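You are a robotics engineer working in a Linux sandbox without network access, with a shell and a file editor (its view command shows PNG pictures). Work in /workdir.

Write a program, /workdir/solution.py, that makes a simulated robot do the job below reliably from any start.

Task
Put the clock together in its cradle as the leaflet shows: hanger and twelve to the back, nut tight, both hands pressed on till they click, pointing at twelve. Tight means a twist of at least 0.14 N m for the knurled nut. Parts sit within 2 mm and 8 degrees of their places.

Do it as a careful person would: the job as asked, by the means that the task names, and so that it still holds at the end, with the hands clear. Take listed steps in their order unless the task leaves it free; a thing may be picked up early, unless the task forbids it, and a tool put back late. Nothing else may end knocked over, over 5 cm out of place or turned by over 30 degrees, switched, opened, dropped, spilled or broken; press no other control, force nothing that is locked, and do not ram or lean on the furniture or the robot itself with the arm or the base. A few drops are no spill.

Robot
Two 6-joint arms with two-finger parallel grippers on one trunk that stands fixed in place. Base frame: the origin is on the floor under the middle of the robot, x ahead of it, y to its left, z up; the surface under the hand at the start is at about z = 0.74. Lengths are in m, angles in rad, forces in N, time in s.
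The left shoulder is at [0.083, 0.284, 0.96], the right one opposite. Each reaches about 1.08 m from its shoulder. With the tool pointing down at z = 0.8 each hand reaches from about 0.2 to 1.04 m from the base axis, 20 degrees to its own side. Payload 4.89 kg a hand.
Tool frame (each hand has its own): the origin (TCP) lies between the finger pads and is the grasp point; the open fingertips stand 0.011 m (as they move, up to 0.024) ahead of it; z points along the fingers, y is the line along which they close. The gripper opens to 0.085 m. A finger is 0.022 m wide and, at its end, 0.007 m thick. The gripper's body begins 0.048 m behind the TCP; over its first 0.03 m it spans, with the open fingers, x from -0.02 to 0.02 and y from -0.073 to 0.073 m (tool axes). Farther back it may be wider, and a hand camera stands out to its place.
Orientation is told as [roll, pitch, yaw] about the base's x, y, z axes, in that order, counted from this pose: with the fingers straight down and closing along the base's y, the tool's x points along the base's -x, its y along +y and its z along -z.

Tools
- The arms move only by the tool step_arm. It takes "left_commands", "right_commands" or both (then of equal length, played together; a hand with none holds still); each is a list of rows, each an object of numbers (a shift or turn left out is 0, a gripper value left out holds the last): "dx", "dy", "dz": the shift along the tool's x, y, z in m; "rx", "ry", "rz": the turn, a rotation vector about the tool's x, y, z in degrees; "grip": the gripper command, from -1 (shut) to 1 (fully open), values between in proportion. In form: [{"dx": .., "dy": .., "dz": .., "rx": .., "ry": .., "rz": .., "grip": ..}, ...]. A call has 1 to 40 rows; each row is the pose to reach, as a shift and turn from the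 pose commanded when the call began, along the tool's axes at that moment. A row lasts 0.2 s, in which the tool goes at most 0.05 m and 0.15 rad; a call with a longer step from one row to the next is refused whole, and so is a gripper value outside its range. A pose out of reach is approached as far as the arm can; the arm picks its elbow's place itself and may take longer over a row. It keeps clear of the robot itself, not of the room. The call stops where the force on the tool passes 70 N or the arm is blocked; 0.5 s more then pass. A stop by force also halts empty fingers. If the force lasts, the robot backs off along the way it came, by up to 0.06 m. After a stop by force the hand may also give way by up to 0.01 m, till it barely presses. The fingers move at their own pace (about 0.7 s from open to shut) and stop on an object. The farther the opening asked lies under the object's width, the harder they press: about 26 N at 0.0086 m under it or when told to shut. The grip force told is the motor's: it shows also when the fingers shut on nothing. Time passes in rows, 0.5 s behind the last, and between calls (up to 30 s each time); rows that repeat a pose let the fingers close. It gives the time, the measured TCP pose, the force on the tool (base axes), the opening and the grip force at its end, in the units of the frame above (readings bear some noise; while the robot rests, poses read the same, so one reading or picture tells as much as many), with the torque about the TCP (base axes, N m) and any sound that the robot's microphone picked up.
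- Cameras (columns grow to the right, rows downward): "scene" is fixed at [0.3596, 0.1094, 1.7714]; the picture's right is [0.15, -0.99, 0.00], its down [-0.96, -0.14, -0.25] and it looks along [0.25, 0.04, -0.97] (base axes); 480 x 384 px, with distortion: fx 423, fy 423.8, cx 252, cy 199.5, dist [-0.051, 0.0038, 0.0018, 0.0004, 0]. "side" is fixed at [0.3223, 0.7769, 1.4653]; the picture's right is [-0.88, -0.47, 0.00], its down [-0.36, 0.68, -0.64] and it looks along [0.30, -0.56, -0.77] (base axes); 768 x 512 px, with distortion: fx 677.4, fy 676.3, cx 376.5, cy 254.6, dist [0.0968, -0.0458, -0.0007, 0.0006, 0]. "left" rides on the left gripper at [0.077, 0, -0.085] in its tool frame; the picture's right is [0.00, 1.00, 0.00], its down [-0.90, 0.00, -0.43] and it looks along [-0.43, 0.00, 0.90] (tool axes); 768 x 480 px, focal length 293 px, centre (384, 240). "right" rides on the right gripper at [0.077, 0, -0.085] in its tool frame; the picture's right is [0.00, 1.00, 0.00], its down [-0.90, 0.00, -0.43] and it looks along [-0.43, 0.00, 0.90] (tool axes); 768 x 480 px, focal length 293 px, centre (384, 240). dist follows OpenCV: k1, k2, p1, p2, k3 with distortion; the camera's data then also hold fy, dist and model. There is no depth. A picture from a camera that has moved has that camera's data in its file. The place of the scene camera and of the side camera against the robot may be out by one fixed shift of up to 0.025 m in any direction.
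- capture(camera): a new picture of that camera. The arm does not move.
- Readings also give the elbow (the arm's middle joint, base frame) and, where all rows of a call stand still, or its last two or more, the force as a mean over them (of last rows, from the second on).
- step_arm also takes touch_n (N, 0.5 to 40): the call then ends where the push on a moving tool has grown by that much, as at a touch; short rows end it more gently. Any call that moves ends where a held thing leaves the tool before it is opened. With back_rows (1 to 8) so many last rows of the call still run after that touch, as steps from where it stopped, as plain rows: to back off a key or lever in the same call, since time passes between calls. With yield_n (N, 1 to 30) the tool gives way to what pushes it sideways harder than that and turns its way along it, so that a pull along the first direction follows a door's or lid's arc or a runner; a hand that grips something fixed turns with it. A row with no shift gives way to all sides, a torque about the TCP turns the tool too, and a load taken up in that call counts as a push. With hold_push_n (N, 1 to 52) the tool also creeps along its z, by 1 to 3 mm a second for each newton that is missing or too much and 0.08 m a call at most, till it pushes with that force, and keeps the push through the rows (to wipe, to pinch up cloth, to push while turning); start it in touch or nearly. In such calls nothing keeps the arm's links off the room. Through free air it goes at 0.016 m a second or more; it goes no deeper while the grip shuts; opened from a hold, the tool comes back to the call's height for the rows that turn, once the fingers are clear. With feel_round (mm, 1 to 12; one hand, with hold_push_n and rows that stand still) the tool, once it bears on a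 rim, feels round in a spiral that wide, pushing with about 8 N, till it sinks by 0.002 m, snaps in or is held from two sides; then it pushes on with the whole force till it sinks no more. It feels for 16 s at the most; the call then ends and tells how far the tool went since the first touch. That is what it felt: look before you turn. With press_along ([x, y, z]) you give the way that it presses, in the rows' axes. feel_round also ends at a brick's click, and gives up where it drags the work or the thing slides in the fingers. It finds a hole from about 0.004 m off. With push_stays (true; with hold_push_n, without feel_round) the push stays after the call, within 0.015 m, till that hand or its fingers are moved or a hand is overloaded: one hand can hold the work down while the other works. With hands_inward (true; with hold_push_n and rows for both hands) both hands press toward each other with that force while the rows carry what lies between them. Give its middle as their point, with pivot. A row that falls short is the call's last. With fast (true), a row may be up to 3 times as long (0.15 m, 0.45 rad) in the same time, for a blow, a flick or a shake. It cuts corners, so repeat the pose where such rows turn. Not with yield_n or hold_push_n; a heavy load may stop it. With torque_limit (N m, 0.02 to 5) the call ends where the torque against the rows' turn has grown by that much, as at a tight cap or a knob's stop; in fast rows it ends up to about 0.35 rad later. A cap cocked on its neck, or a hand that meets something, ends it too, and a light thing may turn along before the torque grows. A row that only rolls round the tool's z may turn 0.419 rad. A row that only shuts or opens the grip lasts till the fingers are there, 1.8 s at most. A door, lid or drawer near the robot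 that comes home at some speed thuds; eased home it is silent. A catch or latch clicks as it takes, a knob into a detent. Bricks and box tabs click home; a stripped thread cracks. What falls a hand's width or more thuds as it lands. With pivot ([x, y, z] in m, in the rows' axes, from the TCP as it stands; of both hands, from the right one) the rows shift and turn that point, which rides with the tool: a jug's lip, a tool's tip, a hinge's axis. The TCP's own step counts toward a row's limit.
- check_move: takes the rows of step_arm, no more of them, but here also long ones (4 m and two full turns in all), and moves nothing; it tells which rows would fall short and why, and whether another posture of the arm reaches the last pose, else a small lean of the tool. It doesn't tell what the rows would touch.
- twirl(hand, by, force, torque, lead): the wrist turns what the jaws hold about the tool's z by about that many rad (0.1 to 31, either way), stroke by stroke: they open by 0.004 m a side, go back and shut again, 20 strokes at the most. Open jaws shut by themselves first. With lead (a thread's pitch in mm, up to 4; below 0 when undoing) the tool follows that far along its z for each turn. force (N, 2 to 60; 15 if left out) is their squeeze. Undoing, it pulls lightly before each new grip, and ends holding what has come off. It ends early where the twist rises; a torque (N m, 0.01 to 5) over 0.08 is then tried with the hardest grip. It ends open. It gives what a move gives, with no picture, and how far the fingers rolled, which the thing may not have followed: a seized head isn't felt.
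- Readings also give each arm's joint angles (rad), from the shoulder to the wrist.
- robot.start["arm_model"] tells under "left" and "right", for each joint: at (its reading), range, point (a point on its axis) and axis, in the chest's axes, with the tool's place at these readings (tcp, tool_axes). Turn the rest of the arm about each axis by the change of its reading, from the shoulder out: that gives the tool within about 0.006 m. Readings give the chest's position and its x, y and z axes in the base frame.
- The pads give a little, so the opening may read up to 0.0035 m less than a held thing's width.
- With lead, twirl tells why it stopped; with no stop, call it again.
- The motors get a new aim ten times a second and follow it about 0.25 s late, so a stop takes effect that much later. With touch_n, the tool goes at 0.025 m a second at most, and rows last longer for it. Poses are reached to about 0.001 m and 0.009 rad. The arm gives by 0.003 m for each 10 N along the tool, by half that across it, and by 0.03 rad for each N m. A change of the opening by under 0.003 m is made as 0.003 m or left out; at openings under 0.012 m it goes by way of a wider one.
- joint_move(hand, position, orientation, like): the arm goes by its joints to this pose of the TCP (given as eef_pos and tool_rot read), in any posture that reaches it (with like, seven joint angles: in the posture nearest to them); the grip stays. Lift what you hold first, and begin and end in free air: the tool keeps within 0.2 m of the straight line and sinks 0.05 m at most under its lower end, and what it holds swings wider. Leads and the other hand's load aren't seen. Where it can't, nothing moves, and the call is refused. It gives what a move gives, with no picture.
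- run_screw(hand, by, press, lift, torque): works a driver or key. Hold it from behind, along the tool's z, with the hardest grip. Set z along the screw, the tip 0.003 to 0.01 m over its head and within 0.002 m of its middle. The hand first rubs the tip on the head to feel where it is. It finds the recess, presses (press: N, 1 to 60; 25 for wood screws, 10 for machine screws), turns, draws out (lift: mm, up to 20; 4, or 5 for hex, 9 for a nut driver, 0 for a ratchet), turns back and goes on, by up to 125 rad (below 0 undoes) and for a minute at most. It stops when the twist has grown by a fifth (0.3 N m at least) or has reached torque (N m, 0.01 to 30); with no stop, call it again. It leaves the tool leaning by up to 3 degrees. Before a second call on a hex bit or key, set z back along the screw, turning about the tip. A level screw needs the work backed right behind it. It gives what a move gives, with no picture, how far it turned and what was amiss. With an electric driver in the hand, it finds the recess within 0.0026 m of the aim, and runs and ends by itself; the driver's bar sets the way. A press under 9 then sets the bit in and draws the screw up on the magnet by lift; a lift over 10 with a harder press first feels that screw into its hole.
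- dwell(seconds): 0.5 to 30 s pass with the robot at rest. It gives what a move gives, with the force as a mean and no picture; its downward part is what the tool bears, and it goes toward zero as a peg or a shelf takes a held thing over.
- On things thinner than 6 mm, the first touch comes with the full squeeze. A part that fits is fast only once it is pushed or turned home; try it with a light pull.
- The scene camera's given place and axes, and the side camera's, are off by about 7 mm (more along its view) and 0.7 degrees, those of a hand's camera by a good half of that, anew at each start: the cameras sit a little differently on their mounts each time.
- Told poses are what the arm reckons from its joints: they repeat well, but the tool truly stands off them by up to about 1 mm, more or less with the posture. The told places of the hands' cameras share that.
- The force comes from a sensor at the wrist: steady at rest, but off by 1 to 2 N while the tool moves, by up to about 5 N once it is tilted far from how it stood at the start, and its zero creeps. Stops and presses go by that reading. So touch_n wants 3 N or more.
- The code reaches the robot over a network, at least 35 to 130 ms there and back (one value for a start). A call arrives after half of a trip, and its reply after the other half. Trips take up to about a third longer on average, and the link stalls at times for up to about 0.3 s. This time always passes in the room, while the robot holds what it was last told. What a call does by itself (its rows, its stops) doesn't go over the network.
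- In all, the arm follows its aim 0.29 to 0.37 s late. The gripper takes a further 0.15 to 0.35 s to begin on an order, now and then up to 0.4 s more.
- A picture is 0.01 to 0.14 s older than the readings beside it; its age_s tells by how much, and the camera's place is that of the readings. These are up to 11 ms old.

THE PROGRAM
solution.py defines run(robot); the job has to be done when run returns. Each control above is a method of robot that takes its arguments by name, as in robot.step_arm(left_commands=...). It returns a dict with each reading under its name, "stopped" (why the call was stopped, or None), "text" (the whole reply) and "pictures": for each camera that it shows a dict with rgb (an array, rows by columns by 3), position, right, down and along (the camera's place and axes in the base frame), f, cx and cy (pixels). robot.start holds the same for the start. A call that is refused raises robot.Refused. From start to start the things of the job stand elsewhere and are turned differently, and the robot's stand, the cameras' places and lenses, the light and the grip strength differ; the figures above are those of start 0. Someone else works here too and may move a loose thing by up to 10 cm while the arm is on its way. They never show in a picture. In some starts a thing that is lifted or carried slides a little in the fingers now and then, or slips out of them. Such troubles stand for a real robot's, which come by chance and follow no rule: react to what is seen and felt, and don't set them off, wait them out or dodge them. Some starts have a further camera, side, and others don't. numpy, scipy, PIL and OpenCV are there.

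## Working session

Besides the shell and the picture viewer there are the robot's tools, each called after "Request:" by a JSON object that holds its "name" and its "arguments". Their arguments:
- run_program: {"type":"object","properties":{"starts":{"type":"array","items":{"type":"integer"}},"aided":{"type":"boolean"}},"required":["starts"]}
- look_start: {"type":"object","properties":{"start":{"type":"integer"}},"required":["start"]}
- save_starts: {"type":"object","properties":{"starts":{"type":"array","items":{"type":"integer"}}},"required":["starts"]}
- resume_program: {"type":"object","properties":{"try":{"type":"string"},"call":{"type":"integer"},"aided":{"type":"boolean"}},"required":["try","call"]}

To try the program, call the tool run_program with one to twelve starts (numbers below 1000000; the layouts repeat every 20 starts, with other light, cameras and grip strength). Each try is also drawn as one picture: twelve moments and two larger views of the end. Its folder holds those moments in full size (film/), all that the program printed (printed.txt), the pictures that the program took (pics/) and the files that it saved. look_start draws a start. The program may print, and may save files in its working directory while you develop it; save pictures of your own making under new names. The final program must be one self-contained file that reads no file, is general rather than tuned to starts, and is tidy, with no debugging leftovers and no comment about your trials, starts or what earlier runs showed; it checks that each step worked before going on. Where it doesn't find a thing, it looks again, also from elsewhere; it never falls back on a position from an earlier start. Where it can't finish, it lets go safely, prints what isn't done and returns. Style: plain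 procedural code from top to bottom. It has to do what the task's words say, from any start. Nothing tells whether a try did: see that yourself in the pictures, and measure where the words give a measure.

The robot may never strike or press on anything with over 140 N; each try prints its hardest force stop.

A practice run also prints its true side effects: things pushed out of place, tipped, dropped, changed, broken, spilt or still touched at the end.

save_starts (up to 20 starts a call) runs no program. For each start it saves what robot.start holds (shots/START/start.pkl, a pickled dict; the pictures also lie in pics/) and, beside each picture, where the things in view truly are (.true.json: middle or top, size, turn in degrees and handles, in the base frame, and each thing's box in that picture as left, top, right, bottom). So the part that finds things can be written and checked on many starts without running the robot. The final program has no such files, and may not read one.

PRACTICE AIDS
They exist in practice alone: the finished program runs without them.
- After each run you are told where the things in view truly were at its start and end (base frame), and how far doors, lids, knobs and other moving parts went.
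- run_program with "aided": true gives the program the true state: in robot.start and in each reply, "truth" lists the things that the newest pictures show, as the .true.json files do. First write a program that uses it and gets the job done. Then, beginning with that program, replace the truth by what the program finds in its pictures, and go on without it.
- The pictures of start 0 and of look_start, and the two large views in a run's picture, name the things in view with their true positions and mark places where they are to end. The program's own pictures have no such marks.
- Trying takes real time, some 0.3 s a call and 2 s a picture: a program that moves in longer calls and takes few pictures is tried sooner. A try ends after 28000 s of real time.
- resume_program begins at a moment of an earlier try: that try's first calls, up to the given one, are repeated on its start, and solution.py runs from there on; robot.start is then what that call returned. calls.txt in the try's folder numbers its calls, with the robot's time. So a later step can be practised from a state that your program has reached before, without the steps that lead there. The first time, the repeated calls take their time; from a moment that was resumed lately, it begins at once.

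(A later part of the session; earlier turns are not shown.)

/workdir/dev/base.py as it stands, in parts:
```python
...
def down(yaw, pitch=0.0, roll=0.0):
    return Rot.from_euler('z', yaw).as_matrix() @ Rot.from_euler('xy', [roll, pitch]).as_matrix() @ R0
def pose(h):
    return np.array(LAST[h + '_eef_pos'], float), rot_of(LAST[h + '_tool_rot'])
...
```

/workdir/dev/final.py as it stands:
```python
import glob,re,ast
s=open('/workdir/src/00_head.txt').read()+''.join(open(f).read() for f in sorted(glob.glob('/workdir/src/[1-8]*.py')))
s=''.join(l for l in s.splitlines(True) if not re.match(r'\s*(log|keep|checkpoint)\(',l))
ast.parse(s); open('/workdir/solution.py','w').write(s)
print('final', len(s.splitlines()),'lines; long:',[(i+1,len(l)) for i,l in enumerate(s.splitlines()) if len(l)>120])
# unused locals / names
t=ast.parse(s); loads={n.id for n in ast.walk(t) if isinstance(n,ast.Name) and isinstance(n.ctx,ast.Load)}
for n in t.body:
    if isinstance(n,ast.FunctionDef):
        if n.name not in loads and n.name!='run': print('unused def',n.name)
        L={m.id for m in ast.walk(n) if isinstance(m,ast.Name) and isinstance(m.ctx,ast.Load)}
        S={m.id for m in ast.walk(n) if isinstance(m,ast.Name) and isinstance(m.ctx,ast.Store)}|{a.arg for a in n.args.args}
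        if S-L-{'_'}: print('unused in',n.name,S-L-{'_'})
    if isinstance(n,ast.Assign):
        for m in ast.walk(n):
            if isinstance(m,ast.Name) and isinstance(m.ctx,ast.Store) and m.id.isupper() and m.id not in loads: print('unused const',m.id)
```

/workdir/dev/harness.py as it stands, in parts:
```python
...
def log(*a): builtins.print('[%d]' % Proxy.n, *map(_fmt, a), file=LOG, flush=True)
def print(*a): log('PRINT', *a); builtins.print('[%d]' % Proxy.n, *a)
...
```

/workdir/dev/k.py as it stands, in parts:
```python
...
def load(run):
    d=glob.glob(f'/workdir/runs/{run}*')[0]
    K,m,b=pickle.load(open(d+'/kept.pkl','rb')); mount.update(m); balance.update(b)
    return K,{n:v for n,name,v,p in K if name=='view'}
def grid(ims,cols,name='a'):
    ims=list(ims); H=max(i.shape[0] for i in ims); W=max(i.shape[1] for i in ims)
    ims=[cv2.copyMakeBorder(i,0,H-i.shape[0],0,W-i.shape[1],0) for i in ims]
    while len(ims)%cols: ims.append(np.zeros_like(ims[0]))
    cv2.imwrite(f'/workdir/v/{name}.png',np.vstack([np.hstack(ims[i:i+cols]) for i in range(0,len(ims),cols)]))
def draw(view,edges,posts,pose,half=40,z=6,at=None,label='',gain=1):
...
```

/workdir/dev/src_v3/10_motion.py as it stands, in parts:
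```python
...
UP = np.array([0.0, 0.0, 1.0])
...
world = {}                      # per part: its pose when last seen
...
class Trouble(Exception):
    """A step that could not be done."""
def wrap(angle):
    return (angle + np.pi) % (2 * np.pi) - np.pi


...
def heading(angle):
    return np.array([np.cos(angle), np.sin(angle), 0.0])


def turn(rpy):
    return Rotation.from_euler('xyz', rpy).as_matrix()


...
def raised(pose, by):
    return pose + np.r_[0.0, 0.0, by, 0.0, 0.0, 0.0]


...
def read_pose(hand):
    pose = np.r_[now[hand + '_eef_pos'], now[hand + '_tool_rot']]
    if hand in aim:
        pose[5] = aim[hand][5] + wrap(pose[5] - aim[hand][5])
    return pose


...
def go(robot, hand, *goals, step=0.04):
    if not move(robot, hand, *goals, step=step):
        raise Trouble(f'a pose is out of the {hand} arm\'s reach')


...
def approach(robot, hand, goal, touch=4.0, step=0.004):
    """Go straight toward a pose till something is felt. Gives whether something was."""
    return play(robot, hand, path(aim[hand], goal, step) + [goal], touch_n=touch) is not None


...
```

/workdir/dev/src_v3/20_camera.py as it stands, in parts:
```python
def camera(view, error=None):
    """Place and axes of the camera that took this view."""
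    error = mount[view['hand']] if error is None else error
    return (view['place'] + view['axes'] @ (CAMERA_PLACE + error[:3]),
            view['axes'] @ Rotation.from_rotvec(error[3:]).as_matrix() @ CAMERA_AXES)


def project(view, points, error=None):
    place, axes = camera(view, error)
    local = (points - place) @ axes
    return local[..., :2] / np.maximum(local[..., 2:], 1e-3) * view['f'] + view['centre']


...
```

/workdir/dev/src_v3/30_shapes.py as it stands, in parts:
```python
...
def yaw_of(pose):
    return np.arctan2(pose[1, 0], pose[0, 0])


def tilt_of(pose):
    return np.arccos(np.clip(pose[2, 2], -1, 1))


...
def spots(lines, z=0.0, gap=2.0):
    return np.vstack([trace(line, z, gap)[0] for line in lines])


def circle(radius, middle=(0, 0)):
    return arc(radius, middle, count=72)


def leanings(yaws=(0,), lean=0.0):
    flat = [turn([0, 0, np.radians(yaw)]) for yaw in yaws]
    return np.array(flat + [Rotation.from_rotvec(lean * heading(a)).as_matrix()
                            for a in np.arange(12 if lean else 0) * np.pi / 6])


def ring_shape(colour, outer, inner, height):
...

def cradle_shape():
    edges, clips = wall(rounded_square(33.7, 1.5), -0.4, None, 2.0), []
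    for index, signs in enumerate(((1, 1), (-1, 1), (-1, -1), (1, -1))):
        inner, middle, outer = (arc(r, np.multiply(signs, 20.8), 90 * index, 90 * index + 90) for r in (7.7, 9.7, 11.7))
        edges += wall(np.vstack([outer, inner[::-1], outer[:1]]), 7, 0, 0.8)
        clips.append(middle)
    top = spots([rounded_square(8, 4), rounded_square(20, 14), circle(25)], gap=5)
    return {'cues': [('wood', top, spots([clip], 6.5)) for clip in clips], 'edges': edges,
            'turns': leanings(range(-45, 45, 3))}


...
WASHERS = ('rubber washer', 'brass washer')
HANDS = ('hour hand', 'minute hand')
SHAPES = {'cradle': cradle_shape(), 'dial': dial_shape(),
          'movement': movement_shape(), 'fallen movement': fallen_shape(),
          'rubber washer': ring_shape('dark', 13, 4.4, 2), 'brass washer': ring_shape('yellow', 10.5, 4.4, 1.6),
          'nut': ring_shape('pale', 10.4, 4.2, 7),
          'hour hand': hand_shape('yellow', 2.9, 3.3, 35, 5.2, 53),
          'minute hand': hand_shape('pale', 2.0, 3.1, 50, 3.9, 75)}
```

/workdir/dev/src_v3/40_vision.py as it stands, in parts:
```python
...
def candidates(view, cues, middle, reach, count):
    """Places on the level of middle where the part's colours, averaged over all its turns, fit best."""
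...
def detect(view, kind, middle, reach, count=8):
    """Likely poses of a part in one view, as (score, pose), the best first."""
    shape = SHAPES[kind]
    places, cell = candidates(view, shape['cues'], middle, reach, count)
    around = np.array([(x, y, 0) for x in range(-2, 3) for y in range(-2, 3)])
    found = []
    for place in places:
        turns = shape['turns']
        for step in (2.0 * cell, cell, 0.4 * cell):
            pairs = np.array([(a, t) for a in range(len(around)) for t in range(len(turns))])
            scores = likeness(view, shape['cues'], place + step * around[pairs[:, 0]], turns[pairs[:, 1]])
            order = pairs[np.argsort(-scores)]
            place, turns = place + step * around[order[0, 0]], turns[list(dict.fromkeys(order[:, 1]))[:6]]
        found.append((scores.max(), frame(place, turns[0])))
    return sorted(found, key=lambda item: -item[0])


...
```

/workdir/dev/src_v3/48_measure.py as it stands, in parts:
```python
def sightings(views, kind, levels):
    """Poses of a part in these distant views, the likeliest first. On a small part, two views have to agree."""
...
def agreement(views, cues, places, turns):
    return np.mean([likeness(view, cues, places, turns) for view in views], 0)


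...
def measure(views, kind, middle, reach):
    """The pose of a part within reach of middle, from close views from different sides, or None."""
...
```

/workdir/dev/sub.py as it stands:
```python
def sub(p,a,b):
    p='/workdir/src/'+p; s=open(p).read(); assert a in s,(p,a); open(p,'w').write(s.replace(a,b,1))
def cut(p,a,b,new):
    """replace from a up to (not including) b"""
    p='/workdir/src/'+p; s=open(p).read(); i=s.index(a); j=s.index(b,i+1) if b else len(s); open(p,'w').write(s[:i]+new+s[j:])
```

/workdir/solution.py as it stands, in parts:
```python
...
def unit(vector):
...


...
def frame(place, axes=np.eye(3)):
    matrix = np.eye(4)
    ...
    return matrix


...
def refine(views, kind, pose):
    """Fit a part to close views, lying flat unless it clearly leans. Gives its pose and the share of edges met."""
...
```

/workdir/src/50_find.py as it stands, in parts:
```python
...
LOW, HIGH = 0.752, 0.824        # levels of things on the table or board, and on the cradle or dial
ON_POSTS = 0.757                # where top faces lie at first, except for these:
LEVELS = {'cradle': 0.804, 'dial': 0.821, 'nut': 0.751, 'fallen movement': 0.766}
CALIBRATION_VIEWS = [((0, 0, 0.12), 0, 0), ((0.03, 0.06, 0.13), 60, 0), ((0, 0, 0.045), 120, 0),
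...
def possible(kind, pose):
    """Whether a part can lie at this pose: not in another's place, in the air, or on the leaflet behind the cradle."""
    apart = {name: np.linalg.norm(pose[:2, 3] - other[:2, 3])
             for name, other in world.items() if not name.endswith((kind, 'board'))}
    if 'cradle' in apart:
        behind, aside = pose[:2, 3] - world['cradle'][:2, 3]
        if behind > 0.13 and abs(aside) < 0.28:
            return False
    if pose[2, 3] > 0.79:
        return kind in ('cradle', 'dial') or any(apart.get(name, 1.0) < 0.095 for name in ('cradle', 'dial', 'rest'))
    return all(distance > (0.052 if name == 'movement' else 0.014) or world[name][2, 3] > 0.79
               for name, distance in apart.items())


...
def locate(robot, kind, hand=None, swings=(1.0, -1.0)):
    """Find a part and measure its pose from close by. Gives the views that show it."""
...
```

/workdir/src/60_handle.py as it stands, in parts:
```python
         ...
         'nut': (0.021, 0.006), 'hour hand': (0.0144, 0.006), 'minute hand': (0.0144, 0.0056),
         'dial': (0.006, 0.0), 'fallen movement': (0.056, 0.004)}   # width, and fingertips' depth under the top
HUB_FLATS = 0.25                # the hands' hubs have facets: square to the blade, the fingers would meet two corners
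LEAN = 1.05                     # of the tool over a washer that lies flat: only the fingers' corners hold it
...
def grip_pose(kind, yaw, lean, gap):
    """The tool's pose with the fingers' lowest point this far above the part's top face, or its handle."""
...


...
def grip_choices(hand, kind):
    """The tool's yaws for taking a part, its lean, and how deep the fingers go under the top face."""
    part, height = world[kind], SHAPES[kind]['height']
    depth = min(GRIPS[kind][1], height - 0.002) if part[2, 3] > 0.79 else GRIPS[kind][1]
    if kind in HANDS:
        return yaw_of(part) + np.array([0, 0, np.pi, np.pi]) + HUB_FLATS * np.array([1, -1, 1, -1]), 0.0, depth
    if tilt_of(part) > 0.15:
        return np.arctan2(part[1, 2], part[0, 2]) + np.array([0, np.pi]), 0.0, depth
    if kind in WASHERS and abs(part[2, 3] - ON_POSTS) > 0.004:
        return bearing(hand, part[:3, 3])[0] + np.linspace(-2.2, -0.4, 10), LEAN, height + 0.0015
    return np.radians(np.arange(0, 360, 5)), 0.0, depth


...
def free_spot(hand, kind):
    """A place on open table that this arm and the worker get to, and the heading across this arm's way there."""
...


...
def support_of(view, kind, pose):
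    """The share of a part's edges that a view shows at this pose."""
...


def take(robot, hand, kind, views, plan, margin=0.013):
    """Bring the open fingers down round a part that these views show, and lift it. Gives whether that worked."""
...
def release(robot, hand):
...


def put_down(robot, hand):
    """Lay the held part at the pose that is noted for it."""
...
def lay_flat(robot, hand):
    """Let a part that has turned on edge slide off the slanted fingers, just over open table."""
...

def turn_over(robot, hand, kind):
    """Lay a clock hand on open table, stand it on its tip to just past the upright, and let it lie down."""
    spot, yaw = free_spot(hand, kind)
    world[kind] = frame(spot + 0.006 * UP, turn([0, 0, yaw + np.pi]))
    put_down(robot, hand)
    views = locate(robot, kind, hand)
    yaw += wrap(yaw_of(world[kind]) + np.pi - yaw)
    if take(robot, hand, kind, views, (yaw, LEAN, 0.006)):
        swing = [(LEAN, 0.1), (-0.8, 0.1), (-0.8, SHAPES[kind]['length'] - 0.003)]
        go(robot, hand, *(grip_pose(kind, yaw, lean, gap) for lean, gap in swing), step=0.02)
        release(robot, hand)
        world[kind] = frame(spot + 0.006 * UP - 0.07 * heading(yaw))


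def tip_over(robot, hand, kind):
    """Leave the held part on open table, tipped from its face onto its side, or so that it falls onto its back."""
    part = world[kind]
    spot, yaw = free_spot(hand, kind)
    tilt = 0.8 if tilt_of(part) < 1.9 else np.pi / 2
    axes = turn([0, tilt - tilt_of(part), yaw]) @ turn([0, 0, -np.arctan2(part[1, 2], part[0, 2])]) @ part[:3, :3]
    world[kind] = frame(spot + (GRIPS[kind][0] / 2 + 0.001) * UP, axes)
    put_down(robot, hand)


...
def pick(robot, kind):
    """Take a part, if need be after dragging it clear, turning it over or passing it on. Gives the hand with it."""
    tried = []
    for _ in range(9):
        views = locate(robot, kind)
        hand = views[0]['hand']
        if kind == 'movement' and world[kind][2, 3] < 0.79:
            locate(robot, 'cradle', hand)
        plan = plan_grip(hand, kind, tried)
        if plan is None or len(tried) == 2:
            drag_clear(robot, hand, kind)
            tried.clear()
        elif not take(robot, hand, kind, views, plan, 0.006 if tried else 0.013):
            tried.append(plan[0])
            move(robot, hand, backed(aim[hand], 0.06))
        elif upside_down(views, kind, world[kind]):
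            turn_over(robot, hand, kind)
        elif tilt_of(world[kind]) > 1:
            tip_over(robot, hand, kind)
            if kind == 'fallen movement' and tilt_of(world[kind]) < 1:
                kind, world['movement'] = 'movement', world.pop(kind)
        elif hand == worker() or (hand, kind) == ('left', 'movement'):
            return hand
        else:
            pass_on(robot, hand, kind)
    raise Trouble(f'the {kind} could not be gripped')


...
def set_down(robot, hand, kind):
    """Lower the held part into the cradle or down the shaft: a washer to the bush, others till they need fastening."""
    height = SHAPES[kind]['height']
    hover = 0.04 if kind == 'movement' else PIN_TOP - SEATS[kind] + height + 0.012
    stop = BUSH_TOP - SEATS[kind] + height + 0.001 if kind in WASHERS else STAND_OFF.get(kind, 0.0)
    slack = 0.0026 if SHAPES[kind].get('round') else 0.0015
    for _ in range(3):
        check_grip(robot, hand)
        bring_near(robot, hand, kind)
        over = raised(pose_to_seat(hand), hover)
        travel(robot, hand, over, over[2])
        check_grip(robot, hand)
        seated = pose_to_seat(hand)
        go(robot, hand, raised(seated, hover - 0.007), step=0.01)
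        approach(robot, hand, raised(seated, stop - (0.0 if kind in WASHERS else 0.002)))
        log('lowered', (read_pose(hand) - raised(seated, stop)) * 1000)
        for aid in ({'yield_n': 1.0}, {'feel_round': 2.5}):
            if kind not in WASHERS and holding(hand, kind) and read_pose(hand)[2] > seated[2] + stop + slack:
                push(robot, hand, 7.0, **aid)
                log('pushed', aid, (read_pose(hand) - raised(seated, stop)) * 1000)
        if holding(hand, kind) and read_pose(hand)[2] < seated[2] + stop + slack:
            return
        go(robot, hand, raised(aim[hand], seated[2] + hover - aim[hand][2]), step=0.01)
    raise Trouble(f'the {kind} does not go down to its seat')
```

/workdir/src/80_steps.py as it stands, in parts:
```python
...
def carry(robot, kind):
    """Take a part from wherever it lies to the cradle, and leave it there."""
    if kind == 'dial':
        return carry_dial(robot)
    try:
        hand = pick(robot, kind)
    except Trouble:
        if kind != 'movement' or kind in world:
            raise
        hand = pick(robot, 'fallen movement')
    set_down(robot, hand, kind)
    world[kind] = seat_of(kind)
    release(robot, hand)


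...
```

```bash
cd /workdir && python3 dev/final.py && cp solution.py dev/final_v4.py && cp -r src dev/src_v4 && rm -rf runs/078*/pics
grep -h "end, real" runs/078*/log.txt | tr '\n' ' '; echo; awk '/INJECT nut/{f=1} f' runs/078_start402/log.txt | grep -v "shaft\|truth nut\|miss " | cut -c1-200 | head -48
```

```text
final 1583 lines; long: []
[586] end, real 1780.609 [695] end, real 9501.590 [601] end, real 1762.912 [921] end, real 2484.503 [766] end, real 1606.965 [611] end, real 1834.283 [1094] end, real 2994.448 [636] end, real 1931.755 [924] end, real 2897.528 [594] end, real 1774.758 [565] end, real 1686.602 
[363] INJECT nut at [-1.6  0.4 83. ] lies [ -32.5 -151.9  -57.6] 180
[363] PRINT With the nut: the right arm stopped: injected drop.
[371] on seat nut [634.6 169.9 826.8] yaw 0.5 tilt 0.0 off [ 0.3 -0.  -7. ] support 0.655 colour -0.456
[378] on seat nut [633.  171.8 834.6] yaw 1.8 tilt 17.4 off [-1.3  1.9 -4.6] support 0.438 colour -0.276
[382] locate nut None
[402] locate nut [601.4  18.1 746. ] yaw -3.8 tilt 0.0
[406] low look [601.4  18.2 746.2] yaw -3.8 tilt 0.0 0.810 yaw 45.000 lean 0.000
[408] at depth [ 0.3 -0.2  6.2 -2.  -2.   0.6] 0.805
[413] locate nut [601.4  18.2 746. ] yaw 0.0 tilt 0.0
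[418] low look [601.4  18.3 746.2] yaw -0.0 tilt 0.0 0.801 yaw 110.000 lean 0.000
[420] at depth [ 0.4  0.2  6.7  2.   2.  -3.9] 0.764
[425] locate nut [601.3  18.2 745.7] yaw -0.0 tilt 0.0
[425] drag [-0.9  0.4  0. ] [  0.   40.1 -64.1] 0.020
[435] locate nut [591.1  25.8 746. ] yaw 0.0 tilt 0.0
[439] locate nut [591.1  25.9 745.6] yaw -3.8 tilt 0.0
[443] low look [591.1  26.  745.9] yaw -3.8 tilt 0.0 0.808 yaw 45.000 lean 0.000
[445] at depth [-0.   0.3  0.4  2.  -0.  -0.4] 0.825
[448] in hand nut [-0.3  0.1 18.6] was [ 0.2 -0.3 18.5] [591.2  26.5 770.1] yaw -3.7 tilt 0.2 support 0.742 0.768 slide 0.458
[450] in hand nut [-0.3  0.1 18.7] was [-0.3  0.1 18.6] [634.3 170.2 865.9] yaw -48.1 tilt 0.8 support 0.729 0.730 slide 0.103
[452] lowered [-0.3  0.3 -1.6 -2.  -2.  -0.5]
[458] twirl 6.283 0.170 -0.057 -0.115 None
[460] twirl 6.283 0.170 0.011 -0.057 None
[462] twirl 6.283 0.170 -0.401 -0.115 None
[464] twirl 6.283 0.170 0.241 0.115 None
[466] twirl 6.283 0.170 0.046 0.000 None
[468] twirl 6.283 0.170 -0.115 -0.229 None
[470] twirl 6.283 0.170 -0.172 0.000 None
[472] twirl 6.283 0.170 0.057 0.000 None
[474] twirl 6.283 0.170 0.115 0.229 None
[476] twirl 6.283 0.170 0.115 -0.115 None
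[478] twirl 6.283 0.170 0.011 0.115 None
[480] twirl 6.283 0.170 0.046 0.115 None
[482] PRINT With the nut: the nut does not come tight.
[489] on seat nut [634.8 169.4 833.7] yaw 0.5 tilt 0.0 off [ 0.4 -0.6  0. ] support 0.749 colour 0.757
[489] dial [635.5 169.5 824.5] yaw -64.6 tilt 0.0
[493] twirl 6.283 0.170 0.172 0.286 None
[495] twirl 6.283 0.170 -0.206 -0.401 None
[497] twirl 6.283 0.170 0.160 0.229 None
[499] twirl 6.283 0.170 -0.206 -0.286 None
[501] twirl 6.283 0.170 0.092 0.229 None
[503] twirl 6.283 0.170 -0.092 -0.229 None
[505] twirl 6.283 0.170 0.172 0.401 None
[507] twirl 6.283 0.170 -0.057 -0.115 None
[509] twirl 6.283 0.170 -0.447 -0.401 None
[511] twirl 6.283 0.170 0.046 0.115 None
[513] twirl 6.283 0.170 -0.241 -0.286 None
[515] twirl 6.283 0.170 0.493 0.516 None
[517] PRINT With the nut: the nut does not come tight.
```

```bash
cd /workdir && cat > dev/t20.py <<'E'
import sys; sys.argv=['x']
exec(open('/workdir/dev/k.py').read().split("if __name__")[0])
ims=[]
for run,kind,n0 in (('078_start406','nut',396),('078_start411','minute hand',730)):
    K,V=load(run); got=[]
    for n,v in V.items():
        t=v['truth'].get(kind)
        if n>=n0 and t:
            c=np.array(t['centre']); px=project(v,c[None])[0]; d=np.linalg.norm(c-camera(v)[0])
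            if 30<px[0]<738 and 30<px[1]<450 and d<0.5 and len(got)<6:
                if not got: print(run,t)
                got.append(draw(v,[],[],np.eye(4),*((20,6) if kind=='nut' else (60,2)),c,'%d %.2f'%(n,d)))
    ims+=got+[np.zeros_like(got[0])]*(6-len(got))
grid(ims,6)
E
python3 dev/t20.py; ls runs/078_start418; grep -h INJECT runs/078_start4{06,11,18}/log.txt | grep "nut\|minute" | cut -c1-120
```

```text
078_start406 {'name': 'knurled nut', 'centre': [0.566, -0.161, 0.751], 'size': [0.021, 0.021, 0.007], 'yaw': 3.0, 'tilt': 90, 'foot_top_z': [0.739, 0.762]}
078_start411 {'name': 'minute hand', 'centre': [0.897, -0.213, 0.751], 'size': [0.014, 0.093, 0.006], 'yaw': 122.0, 'tilt': 152, 'foot_top_z': [0.741, 0.761]}
calls.txt
cp_brass_washer.pkl
cp_dial.pkl
cp_movement.pkl
cp_nut.pkl
cp_rubber_washer.pkl
film
film.png
log.txt
printed.txt
solution.py
trace.txt
[395] INJECT nut at [ -12.4 -113.7   81.6] lies [ -18.9 -181.1  -52.9] 90
[511] INJECT nut at [-18.1 -32.   83.3] lies [ -68.  -127.6  -59. ] 0
[729] INJECT minute hand at [  72.6 -301.5    1. ] lies [ 162.  -382.6  -52. ] 152
[331] INJECT nut at [-109.2 -107.6   80.8] lies [-188.1 -182.8  -53.6] 90
```

View /workdir/v/a.png

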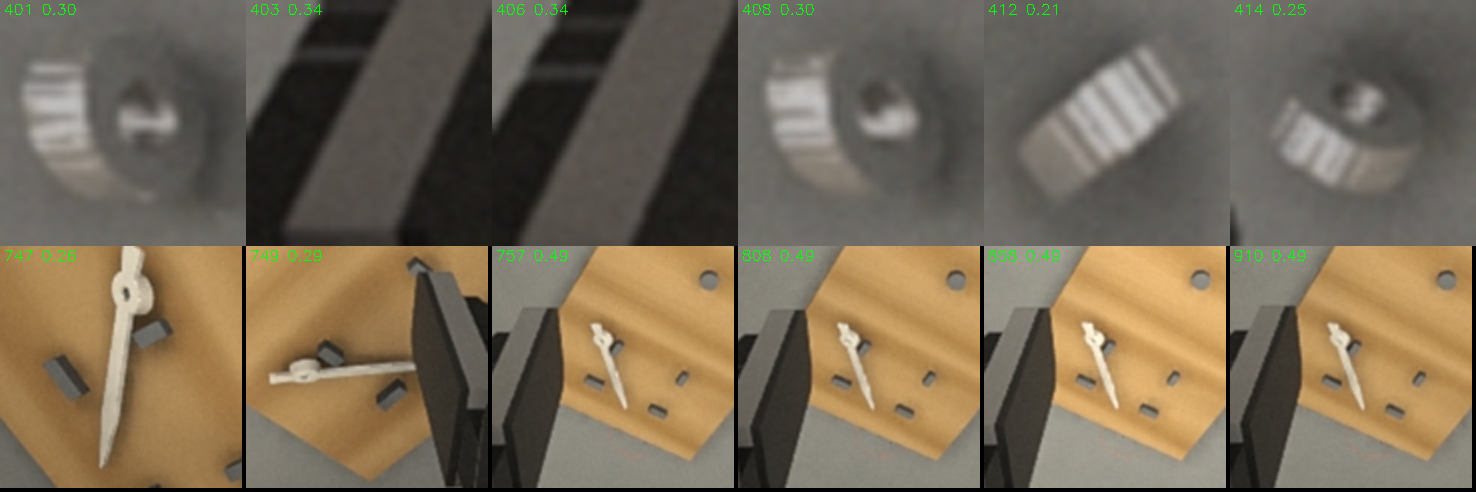

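```bash
cd /workdir && cat > dev/t20.py <<'E'
import sys; sys.argv=['x']
exec(open('/workdir/dev/k.py').read().split("if __name__")[0])
ims=[]
for run in ('078_start402','078_start403'):
    K,V=load(run); got=[]
    for n,name,v,p in K:
        if name in ('nut','nut in hand') and p is not None and n>380-(run[-1]=='3')*40 and n<455:
            got.append(draw(v,[],[],np.eye(4),40,3,p[:3,3],'%d'%n))
    got=got[-6:]
    ims+=got+[np.zeros_like(got[0])]*(6-len(got))
grid(ims,6)
E
python3 dev/t20.py; for f in runs/0{59,69,71,74,75,77,78}*/log.txt; do awk '/checkpoint nut/{f=1} /checkpoint hour/{f=0} f' $f | grep lowered | sed 's/.*lowered \[//' | awk '{print $3}'; done | sort -n | tr '\n' ' '; echo; grep -h "truth nut in hand" runs/07[48]*/log.txt | grep -o "tilt [0-9]*" | sort | uniq -c;  grep -h "INJECT" runs/078*/log.txt | awk '{k=$3; print k, $NF}' | sort | uniq -c | tr '\n' ';'; sed -n '/^45[0-8] /p' runs/078_start402/trace.txt | cut -c1-180
```

```text
-1.6 -0.7 -0.7 -0.6 -0.3 -0.3 -0.2 -0.2 -0.2 -0.2 -0.1 -0.1 -0.1 -0.1 -0. -0. 0.1 0.1 0.1 0.1 0.1 0.1 0.1 0.2 0.2 0.2 0.2 0.2 0.2 0.2 0.2 0.2 0.2 0.2 0.3 0.3 0.3 0.3 0.3 0.4 0.4 0.4 0.4 0.4 0.4 0.4 0.5 0.5 0.5 0.6 0.6 0.6 0.6 0.7 0.7 0.7 0.7 0.7 0.7 0.8 0.8 0.8 0.8 0.8 0.9 1.1 1.3 2.2 2.5 
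     55 tilt 0
      3 tilt 1
      2 tilt 180
     11 brass 0;      1 brass 180;      8 hour 0;      1 hour 175;      7 minute 0;      1 minute 152;      1 minute 170;      8 movement 0;      1 movement 131;      9 nut 0;      1 nut 180;      2 nut 90;      9 rubber 0;      2 rubber 180;      1 rubber 30;451 step_arm r t767 p[633.9 169.7 877.9] r[-0.1 -0.1  0.5] F[0.2 0.5 0.3] w20.5 g28  | 
452 step_arm r t769 p[633.8 170.1 856.3] r[-0.1 -0.1  0.5] F[0.3 0.5 0.5] w20.5 g28 {'touch_n': 4.0} | 
453 step_arm r t770 p[633.8 170.1 856.3] r[-0.1 -0.1  0.5] F[0.1 0.5 0.7] w34.4 g0  | 
454 step_arm r t772 p[633.8 169.8 901. ] r[-0.1  0.   0.5] F[-0.2  0.7 -0.2] w34.4 g0  | 
455 step_arm r t774 p[633.8 169.8 901. ] r[-0.1  0.   0.5] F[-0.1  0.7  0. ] w31.6 g0  | 
456 step_arm r t775 p[634.8 169.7 885. ] r[-0.1  0.   0. ] F[0.  0.6 0.5] w31.6 g0  | 
457 step_arm r t777 p[634.5 169.6 854.7] r[ 0.3 -0.1  0. ] F[0.  0.3 0.5] w31.6 g0  | 
458 twirl r t806 p[635.2 169.3 854.8] r[ 0.4 -0.3 -0.1] F[0.3 0.7 0.4] w31.6 g0 {'by': 6.283185307179586, 'force': 15, 'torque': 0.17, 'lead': 1.0} | fingers rolled: 6.283 strokes:
```

View /workdir/v/a.png

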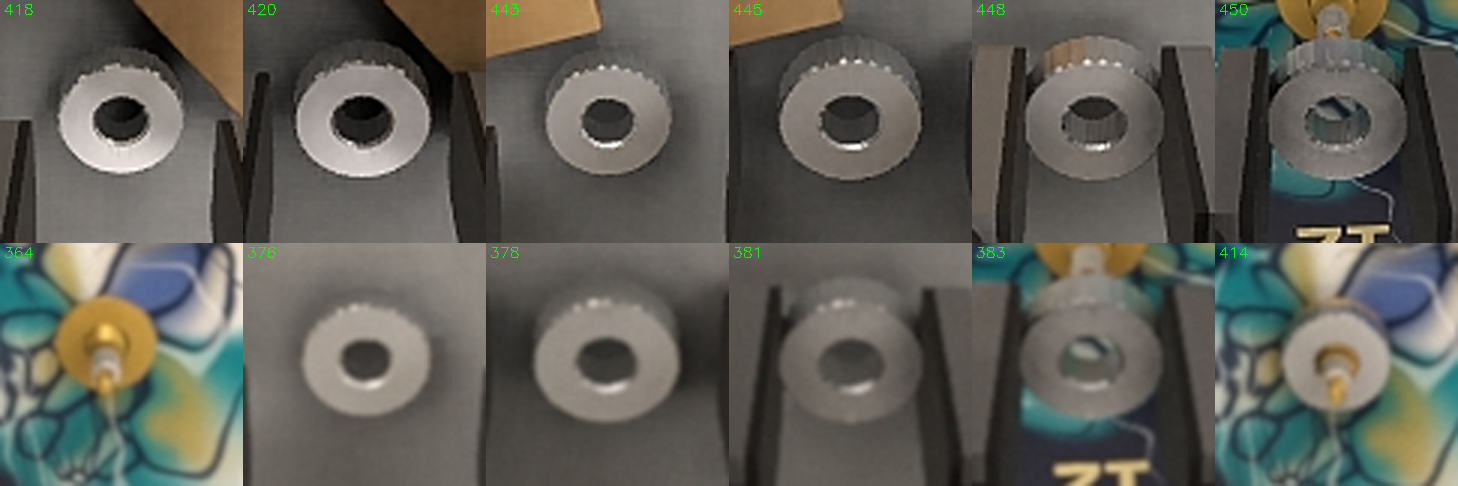

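```bash
cd /workdir; cat > dev/e.py <<'E'
from sub import *
sub('30_shapes.py','''def cradle_shape():''','''def standing_shape():
    """The nut on its rim, with x the way it would roll. Only the top of its knurl stands out from the table."""
    band = [0.0104 * np.array([np.sin(angle), 0, np.cos(angle) - 1]) for angle in np.linspace(-0.9, 0.9, 25)]
    sides = [sign * np.array([0.0, 1.0, 0.0]) for sign in (-1, 1)]
    knurl = spots([[(-6, y), (6, y)] for y in (-2, 0, 2)], -1.0)
    beside = [spots([[(-6, y), (6, y)] for y in (-7, 7)], -1.0)]
    beside += [spots([[(x, -3), (x, 3)]], -4.0, 1.0) for x in (-15, 15)]
    return {'cues': [('pale', knurl, off) for off in (spots([circle(13), circle(16)]), *beside)],
            'edges': [(band + 0.0034 * side, np.tile(side, (len(band), 1)), 0) for side in sides],
            'turns': leanings(range(0, 180, 10)), 'height': 0.021}


def cradle_shape():''')
sub('30_shapes.py',"""          'nut': ring_shape('pale', 10.4, 4.2, 7),
""","""          'nut': ring_shape('pale', 10.4, 4.2, 7), 'standing nut': standing_shape(),
""")
sub('50_find.py',"'fallen movement': 0.766}","'fallen movement': 0.766, 'standing nut': 0.762}")
E
python3 dev/e.py; cat > dev/t21.py <<'E'
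import sys,time; sys.argv=['x']
exec(open('/workdir/dev/k.py').read().split("if __name__")[0])
np.set_printoptions(precision=1)
kind='standing nut'
for run,n0,cp in (('078_start406',396,'nut'),('058_start69',480,'nut')):
    K,V=load(run); world.clear(); world.update(pickle.load(open(f'/workdir/runs/{run}/cp_nut.pkl','rb'))[1]['world']); world.pop('nut')
    ns=[n for n,v in V.items() if n>=n0 and v['place'][2]>1.0]
    t=[V[n]['truth'].get('nut') for n in ns if V[n]['truth'].get('nut')][0]; c=np.array(t['centre'])+[0,0,.0104]; print(run,c*1000,t['yaw'])
    for g in (ns[:8],ns[8:16]):
        t0=time.time(); views=[V[n] for n in g]
        P=[p for p in sightings(views,kind,{LEVELS[kind],.745,HIGH}) if possible(kind,p)]
        print(' survey',g[0],round(time.time()-t0,1),[(p[:3,3]*1000).round().tolist() for p in P[:6]])
        print('   scores',[round(max([s for s,p in detect(v,kind,c,.02,4)]+[0]),2) for v in views])
    close=[n for n,v in V.items() if n>=n0 and v['place'][2]<.95 and np.linalg.norm(v['place'][:2]-c[:2])<.12][:2]
    p=measure([V[n] for n in close],kind,c+[.01,0,-.01],.125)
    print(' close',close,p is not None and (p[:3,3]*1000,np.degrees(yaw_of(p)),np.degrees(tilt_of(p)),[support_of(V[n],kind,p) for n in close],agreement([V[n] for n in close],SHAPES[kind]['cues'],p[None,:3,3],p[None,:3,:3])))
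E
python3 dev/t21.py
```

```text
078_start406 [ 566.  -161.   761.4] 3.0
 survey 416 6.2 [[577.0, 61.0, 824.0], [575.0, 4.0, 824.0], [768.0, -361.0, 745.0], [568.0, 88.0, 745.0], [542.0, 13.0, 824.0], [582.0, 35.0, 762.0]]
   scores [np.float32(0.99), np.float32(0.97), np.float32(0.93), np.float32(0.95), np.float32(0.52), 0, np.float32(0.87), np.float32(0.99)]
 survey 444 6.0 [[578.0, 62.0, 824.0], [577.0, 2.0, 824.0], [594.0, 45.0, 745.0], [543.0, 13.0, 824.0], [603.0, 11.0, 762.0], [590.0, 49.0, 762.0]]
   scores [np.float32(0.99), np.float32(0.99), np.float32(0.96), np.float32(0.96), np.float32(0.96), np.float32(0.84), 0, 0]
 close [412, 414] False
058_start69 [ 640.  -426.   769.4] 45.0
 survey 502 5.7 [[624.0, 11.0, 824.0], [624.0, -55.0, 824.0], [589.0, -36.0, 824.0], [632.0, -30.0, 745.0], [639.0, -70.0, 762.0], [630.0, 25.0, 745.0]]
   scores [np.float32(0.92), np.float32(0.87), np.float32(0.84), np.float32(0.88), 0, 0, 0, np.float32(0.77)]
 survey 526 5.7 [[626.0, 12.0, 824.0], [624.0, -54.0, 824.0], [617.0, -419.0, 762.0], [627.0, -78.0, 824.0], [588.0, -38.0, 824.0], [657.0, -17.0, 745.0]]
   scores [0, np.float32(0.88), np.float32(0.83), np.float32(0.97), np.float32(0.98), np.float32(0.8), 0, 0]
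 close [] False
```

```bash
cd /workdir && diff -rq src dev/src_v4; cmp solution.py dev/final_v4.py; cat > dev/t22.py <<'E'
import sys,time; sys.argv=['x']
exec(open('/workdir/dev/k.py').read().split("if __name__")[0])
np.set_printoptions(precision=2)
kind='standing nut'; ims=[]
for run,ns,c,yaw in (('078_start406',(412,414),[.566,-.161,.7614],3),('058_start69',(498,500),[.64,-.426,.7694],45)):
    K,V=load(run); views=[V[n] for n in ns]; c=np.array(c); cues=SHAPES[kind]['cues']
    for v in views:
        for s,p in detect(v,kind,c+[.01,0,-.01],.125,6)[:2]:
            ray=unit(p[:3,3]-camera(v)[0]); places=p[:3,3]+np.arange(-.024,.0241,.001)[:,None]*ray
            sc=agreement(views,cues,places,np.tile(p[:3,:3],(len(places),1,1)))
            q=frame(places[sc.argmax()],p[:3,:3]); r,sup=refine(views,kind,q)
            print(run,round(float(s),2),(q[:3,3]-c)*1000,round(np.degrees(yaw_of(q))),round(float(sc.max()),2),'->',(r[:3,3]-c)*1000,round(np.degrees(yaw_of(r))),round(np.degrees(tilt_of(r))),round(sup,2),agreement(views,cues,r[None,:3,3],r[None,:3,:3]))
            if np.linalg.norm(r[:3,3]-c)<.02 and len(ims)<6: ims+=[draw(w,SHAPES[kind]['edges'],[],r,24,6,c) for w in views]
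if ims: grid(ims,len(ims))
E
python3 dev/t22.py
```

```text
Files src/30_shapes.py and dev/src_v4/30_shapes.py differ
Files src/50_find.py and dev/src_v4/50_find.py differ
078_start406 0.56 [106. -99. -10.] 30 0.56 -> [106.26 -95.42 -10.74] 29 0 0.29 [-0.06]
078_start406 0.25 [152.2   82.95 -27.94] 130 0.17 -> [156.22  82.84 -22.66] 126 10 0.36 [-0.42]
078_start406 0.79 [ 38.75 126.54 -33.03] 120 0.26 -> [ 40.99 129.67 -29.73] 122 0 0.26 [0.1]
078_start406 0.53 [129.36  96.01  -5.3 ] 10 0.27 -> [127.46  98.13  -7.49] 11 0 0.29 [-0.09]
058_start69 0.39 [ 59.59  87.16 -17.2 ] 150 0.23 -> [ 56.45  85.7  -18.81] 150 0 0.03 [0.2]
058_start69 0.35 [ 24.95 -39.3  -13.88] 30 0.24 -> [ 27.23 -40.89 -18.91] 25 22 0.35 [0.1]
058_start69 0.83 [-25.42  12.19   9.03] 40 0.42 -> [-25.91  12.03   7.49] 36 0 0.57 [0.39]
058_start69 0.64 [-51.68  48.57 -16.98] 140 0.56 -> [-47.7   49.97 -20.16] 137 0 0.16 [-0.02]
```

```bash
cd /workdir && cat > dev/t23.py <<'E'
import sys,time; sys.argv=['x']
exec(open('/workdir/dev/k.py').read().split("if __name__")[0])
np.set_printoptions(precision=2)
kind='standing nut'; ims=[]
for run,ns,c,yaw in (('078_start406',(412,414),[.566,-.161,.7614],3),('058_start69',(498,500),[.64,-.426,.7694],45)):
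    K,V=load(run); views=[V[n] for n in ns]; c=np.array(c); cues=SHAPES[kind]['cues']
    for v in views:
        pl,cell=candidates(v,cues,c,.125,30); d=[np.linalg.norm(p-c) for p in pl]
        print(run,'place',v['place'],'rank',int(np.argmin(d)),'of',len(pl),round(min(d)*1000,1),[(round(float(s),2),((p[:3,3]-c)*1000).round(1),round(np.degrees(yaw_of(p)))) for s,p in detect(v,kind,c,.015,2)])
    best=max((frame(c,t) for t in SHAPES[kind]['turns']),key=lambda q:agreement(views,cues,q[None,:3,3],q[None,:3,:3])[0])
    r,sup=refine(views,kind,best); print('  yaw',np.degrees(yaw_of(best)),'->',(r[:3,3]-c)*1000,np.degrees(yaw_of(r)),np.degrees(tilt_of(r)),sup,[support_of(v,kind,r) for v in views],agreement(views,cues,r[None,:3,3],r[None,:3,:3]))
    ims+=[draw(w,SHAPES[kind]['edges'],[],r,24,6,c) for w in views]
grid(ims,len(ims))
E
python3 dev/t23.py
```

```text
078_start406 place [ 0.57 -0.09  0.89] rank 14 of 25 3.0 [(0.97, array([-2.,  0.,  0.]), 0), (0.26, array([ 19. , -10.4,   0. ]), 120)]
078_start406 place [ 0.57 -0.09  0.89] rank 29 of 30 3.0 [(0.89, array([-2.,  0.,  0.]), 0), (0.2, array([ 12., -20.,   0.]), 30)]
  yaw 0.0 -> [-1.01  0.23  0.03] 2.614819802988588 6.6487324482238135 0.7881762677063056 [np.float64(0.6766576700161531), np.float64(0.9064963433262345)] [0.82]
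058_start69 place [ 0.62 -0.3   0.88] rank 12 of 30 9.2 [(0.6, array([ 2. , 11.2,  0. ]), 110), (0.31, array([ 17.4, -21.8,   0. ]), 40)]
058_start69 place [ 0.62 -0.3   0.88] rank 16 of 30 3.2 [(0.89, array([-1.6, -0.4,  0. ]), 40), (0.78, array([-21.8,  11.2,   0. ]), 40)]
  yaw 50.00000000000001 -> [-0.35  1.56 -1.02] 47.43828029350957 5.702396646014457 0.844735370085834 [np.float64(0.9156095625831795), np.float64(0.8156331702493362)] [0.49]
```

View /workdir/v/a.png

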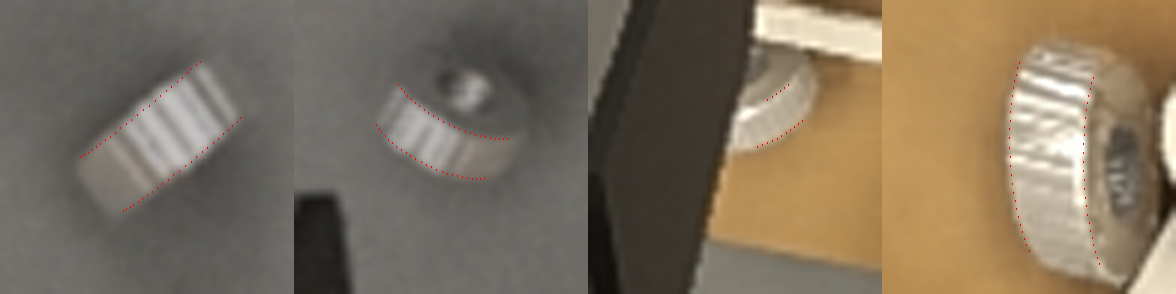

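```bash
cd /workdir && cat > dev/e.py <<'E'
from sub import *
sub('30_shapes.py',"'turns': leanings(range(0, 180, 10)), 'height': 0.021}","'turns': leanings(range(0, 180, 10)), 'height': 0.021, 'faint': True}")
sub('30_shapes.py',"HANDS = ('hour hand', 'minute hand')\n","HANDS = ('hour hand', 'minute hand')\nTOPPLED = {'movement': 'fallen movement', 'nut': 'standing nut'}\n")
sub('40_vision.py',"candidates(view, shape['cues'], middle, reach, count)","candidates(view, shape['cues'], middle, reach, 8 * count if shape.get('faint') else count)")
sub('50_find.py',"""        if behind > 0.13 and abs(aside) < 0.28:
            return False
""","""        if behind > 0.13 and abs(aside) < 0.28:
            return False
        if SHAPES[kind].get('faint') and (apart['cradle'] < 0.1 or pose[2, 3] > 0.79):     # lost in the dial's pattern
            return False
""")
sub('60_handle.py',"""         'dial': (0.006, 0.0), 'fallen movement': (0.056, 0.004)}   # width, and fingertips' depth under the top
""","""         'dial': (0.006, 0.0), 'fallen movement': (0.056, 0.004),
         'standing nut': (0.007, 0.012)}        # width, and fingertips' depth under the top
""")
sub('60_handle.py',"""    if tilt_of(part) > 0.15:
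""","""    if kind == 'standing nut':
        return yaw_of(part) + np.array([0, np.pi]), 0.0, depth
    if tilt_of(part) > 0.15:
""")
cut('60_handle.py','def turn_over(robot','def tip_over','''def turn_over(robot, hand, kind):
    """Lay a clock hand or the nut on open table, take it at a slant, swing it past the upright and let it lie down."""
    spot, yaw = free_spot(hand, kind)
    world[kind] = frame(spot + 0.006 * UP, turn([0, 0, yaw + np.pi if kind in HANDS else yaw_of(world[kind])]))
    put_down(robot, hand)
    views = locate(robot, kind, hand)
    first, last, low = 1.15, -0.9, 0.035
    if kind in HANDS:
        yaw += wrap(yaw_of(world[kind]) + np.pi - yaw)
        first, last, low = LEAN, -0.8, SHAPES[kind]['length'] - 0.003
    if take(robot, hand, kind, views, (yaw, first, 0.006)):
        swing = [(first, 0.1), (last, 0.1), (last, low)]
        go(robot, hand, *(grip_pose(kind, yaw, lean, gap) for lean, gap in swing), step=0.02)
        release(robot, hand)
        world[kind] = frame(spot + 0.006 * UP - low * heading(yaw))


''')
sub('60_handle.py',"""        elif tilt_of(world[kind]) > 1:
""","""        elif kind == 'standing nut':
            lay_flat(robot, hand)
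            kind, world['nut'] = 'nut', world.pop(kind)
        elif tilt_of(world[kind]) > 1:
""")
sub('60_handle.py',"""        approach(robot, hand, raised(seated, stop - (0.0 if kind in WASHERS else 0.002)))
        log('lowered', (read_pose(hand) - raised(seated, stop)) * 1000)
""","""        touched = approach(robot, hand, raised(seated, stop - (0.0 if kind in WASHERS else 0.002)))
        log('lowered', (read_pose(hand) - raised(seated, stop)) * 1000, touched)
        if kind == 'nut' and not touched and not approach(robot, hand, raised(seated, 0.001)):
            go(robot, hand, raised(seated, hover), step=0.01)
            turn_over(robot, hand, kind)
            raise Trouble('the nut met no thread and has been turned over')
""")
sub('80_steps.py',"""        if kind != 'movement' or kind in world:
            raise
        hand = pick(robot, 'fallen movement')
""","""        if kind not in TOPPLED or kind in world:
            raise
        hand = pick(robot, TOPPLED[kind])
""")
E
python3 dev/e.py; python3 dev/t21.py; sed -n '210,214p' runs/042_start35/calls.txt; grep -n "checkpoint nut" runs/042_start35/log.txt
```

```text
078_start406 [ 566.  -161.   761.4] 3.0
 survey 416 47.9 [[568.0, -156.0, 745.0], [562.0, -162.0, 762.0], [712.0, 140.0, 762.0], [795.0, -364.0, 762.0], [626.0, -75.0, 745.0], [662.0, -337.0, 745.0]]
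   scores [np.float32(0.99), np.float32(0.97), np.float32(0.93), np.float32(0.95), np.float32(0.52), 0, np.float32(0.87), np.float32(0.99)]
 survey 444 40.4 [[570.0, -153.0, 745.0], [560.0, -163.0, 762.0], [711.0, 139.0, 762.0], [692.0, 57.0, 745.0], [700.0, 3.0, 745.0], [684.0, 246.0, 762.0]]
   scores [np.float32(0.99), np.float32(0.99), np.float32(0.96), np.float32(0.96), np.float32(0.96), np.float32(0.84), 0, 0]
 close [412, 414] (array([ 564.3, -160.8,  761.3]), np.float64(2.3967539786188685), np.float64(8.081172822467215), [np.float64(0.6764570281459449), np.float64(0.8940155529233906)], array([0.9], dtype=float32))
058_start69 [ 640.  -426.   769.4] 45.0
 survey 502 48.6 [[671.0, -407.0, 745.0], [531.0, -417.0, 745.0], [669.0, -405.0, 762.0], [651.0, -437.0, 745.0], [534.0, -422.0, 762.0], [617.0, -419.0, 762.0]]
   scores [np.float32(0.92), np.float32(0.87), np.float32(0.84), np.float32(0.88), 0, 0, 0, np.float32(0.77)]
 survey 526 53.2 [[733.0, 247.0, 762.0], [533.0, -421.0, 745.0], [532.0, -414.0, 762.0], [617.0, -419.0, 762.0], [512.0, -363.0, 762.0], [757.0, 166.0, 745.0]]
   scores [0, np.float32(0.88), np.float32(0.83), np.float32(0.97), np.float32(0.98), np.float32(0.8), 0, 0]
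 close [] False
210 356.7 s capture
211 359.4 s step_arm
212 359.5 s capture
213 363.5 s step_arm
214 363.6 s capture
82:[212] ==== checkpoint nut robot t 359.400 real 346.110
```

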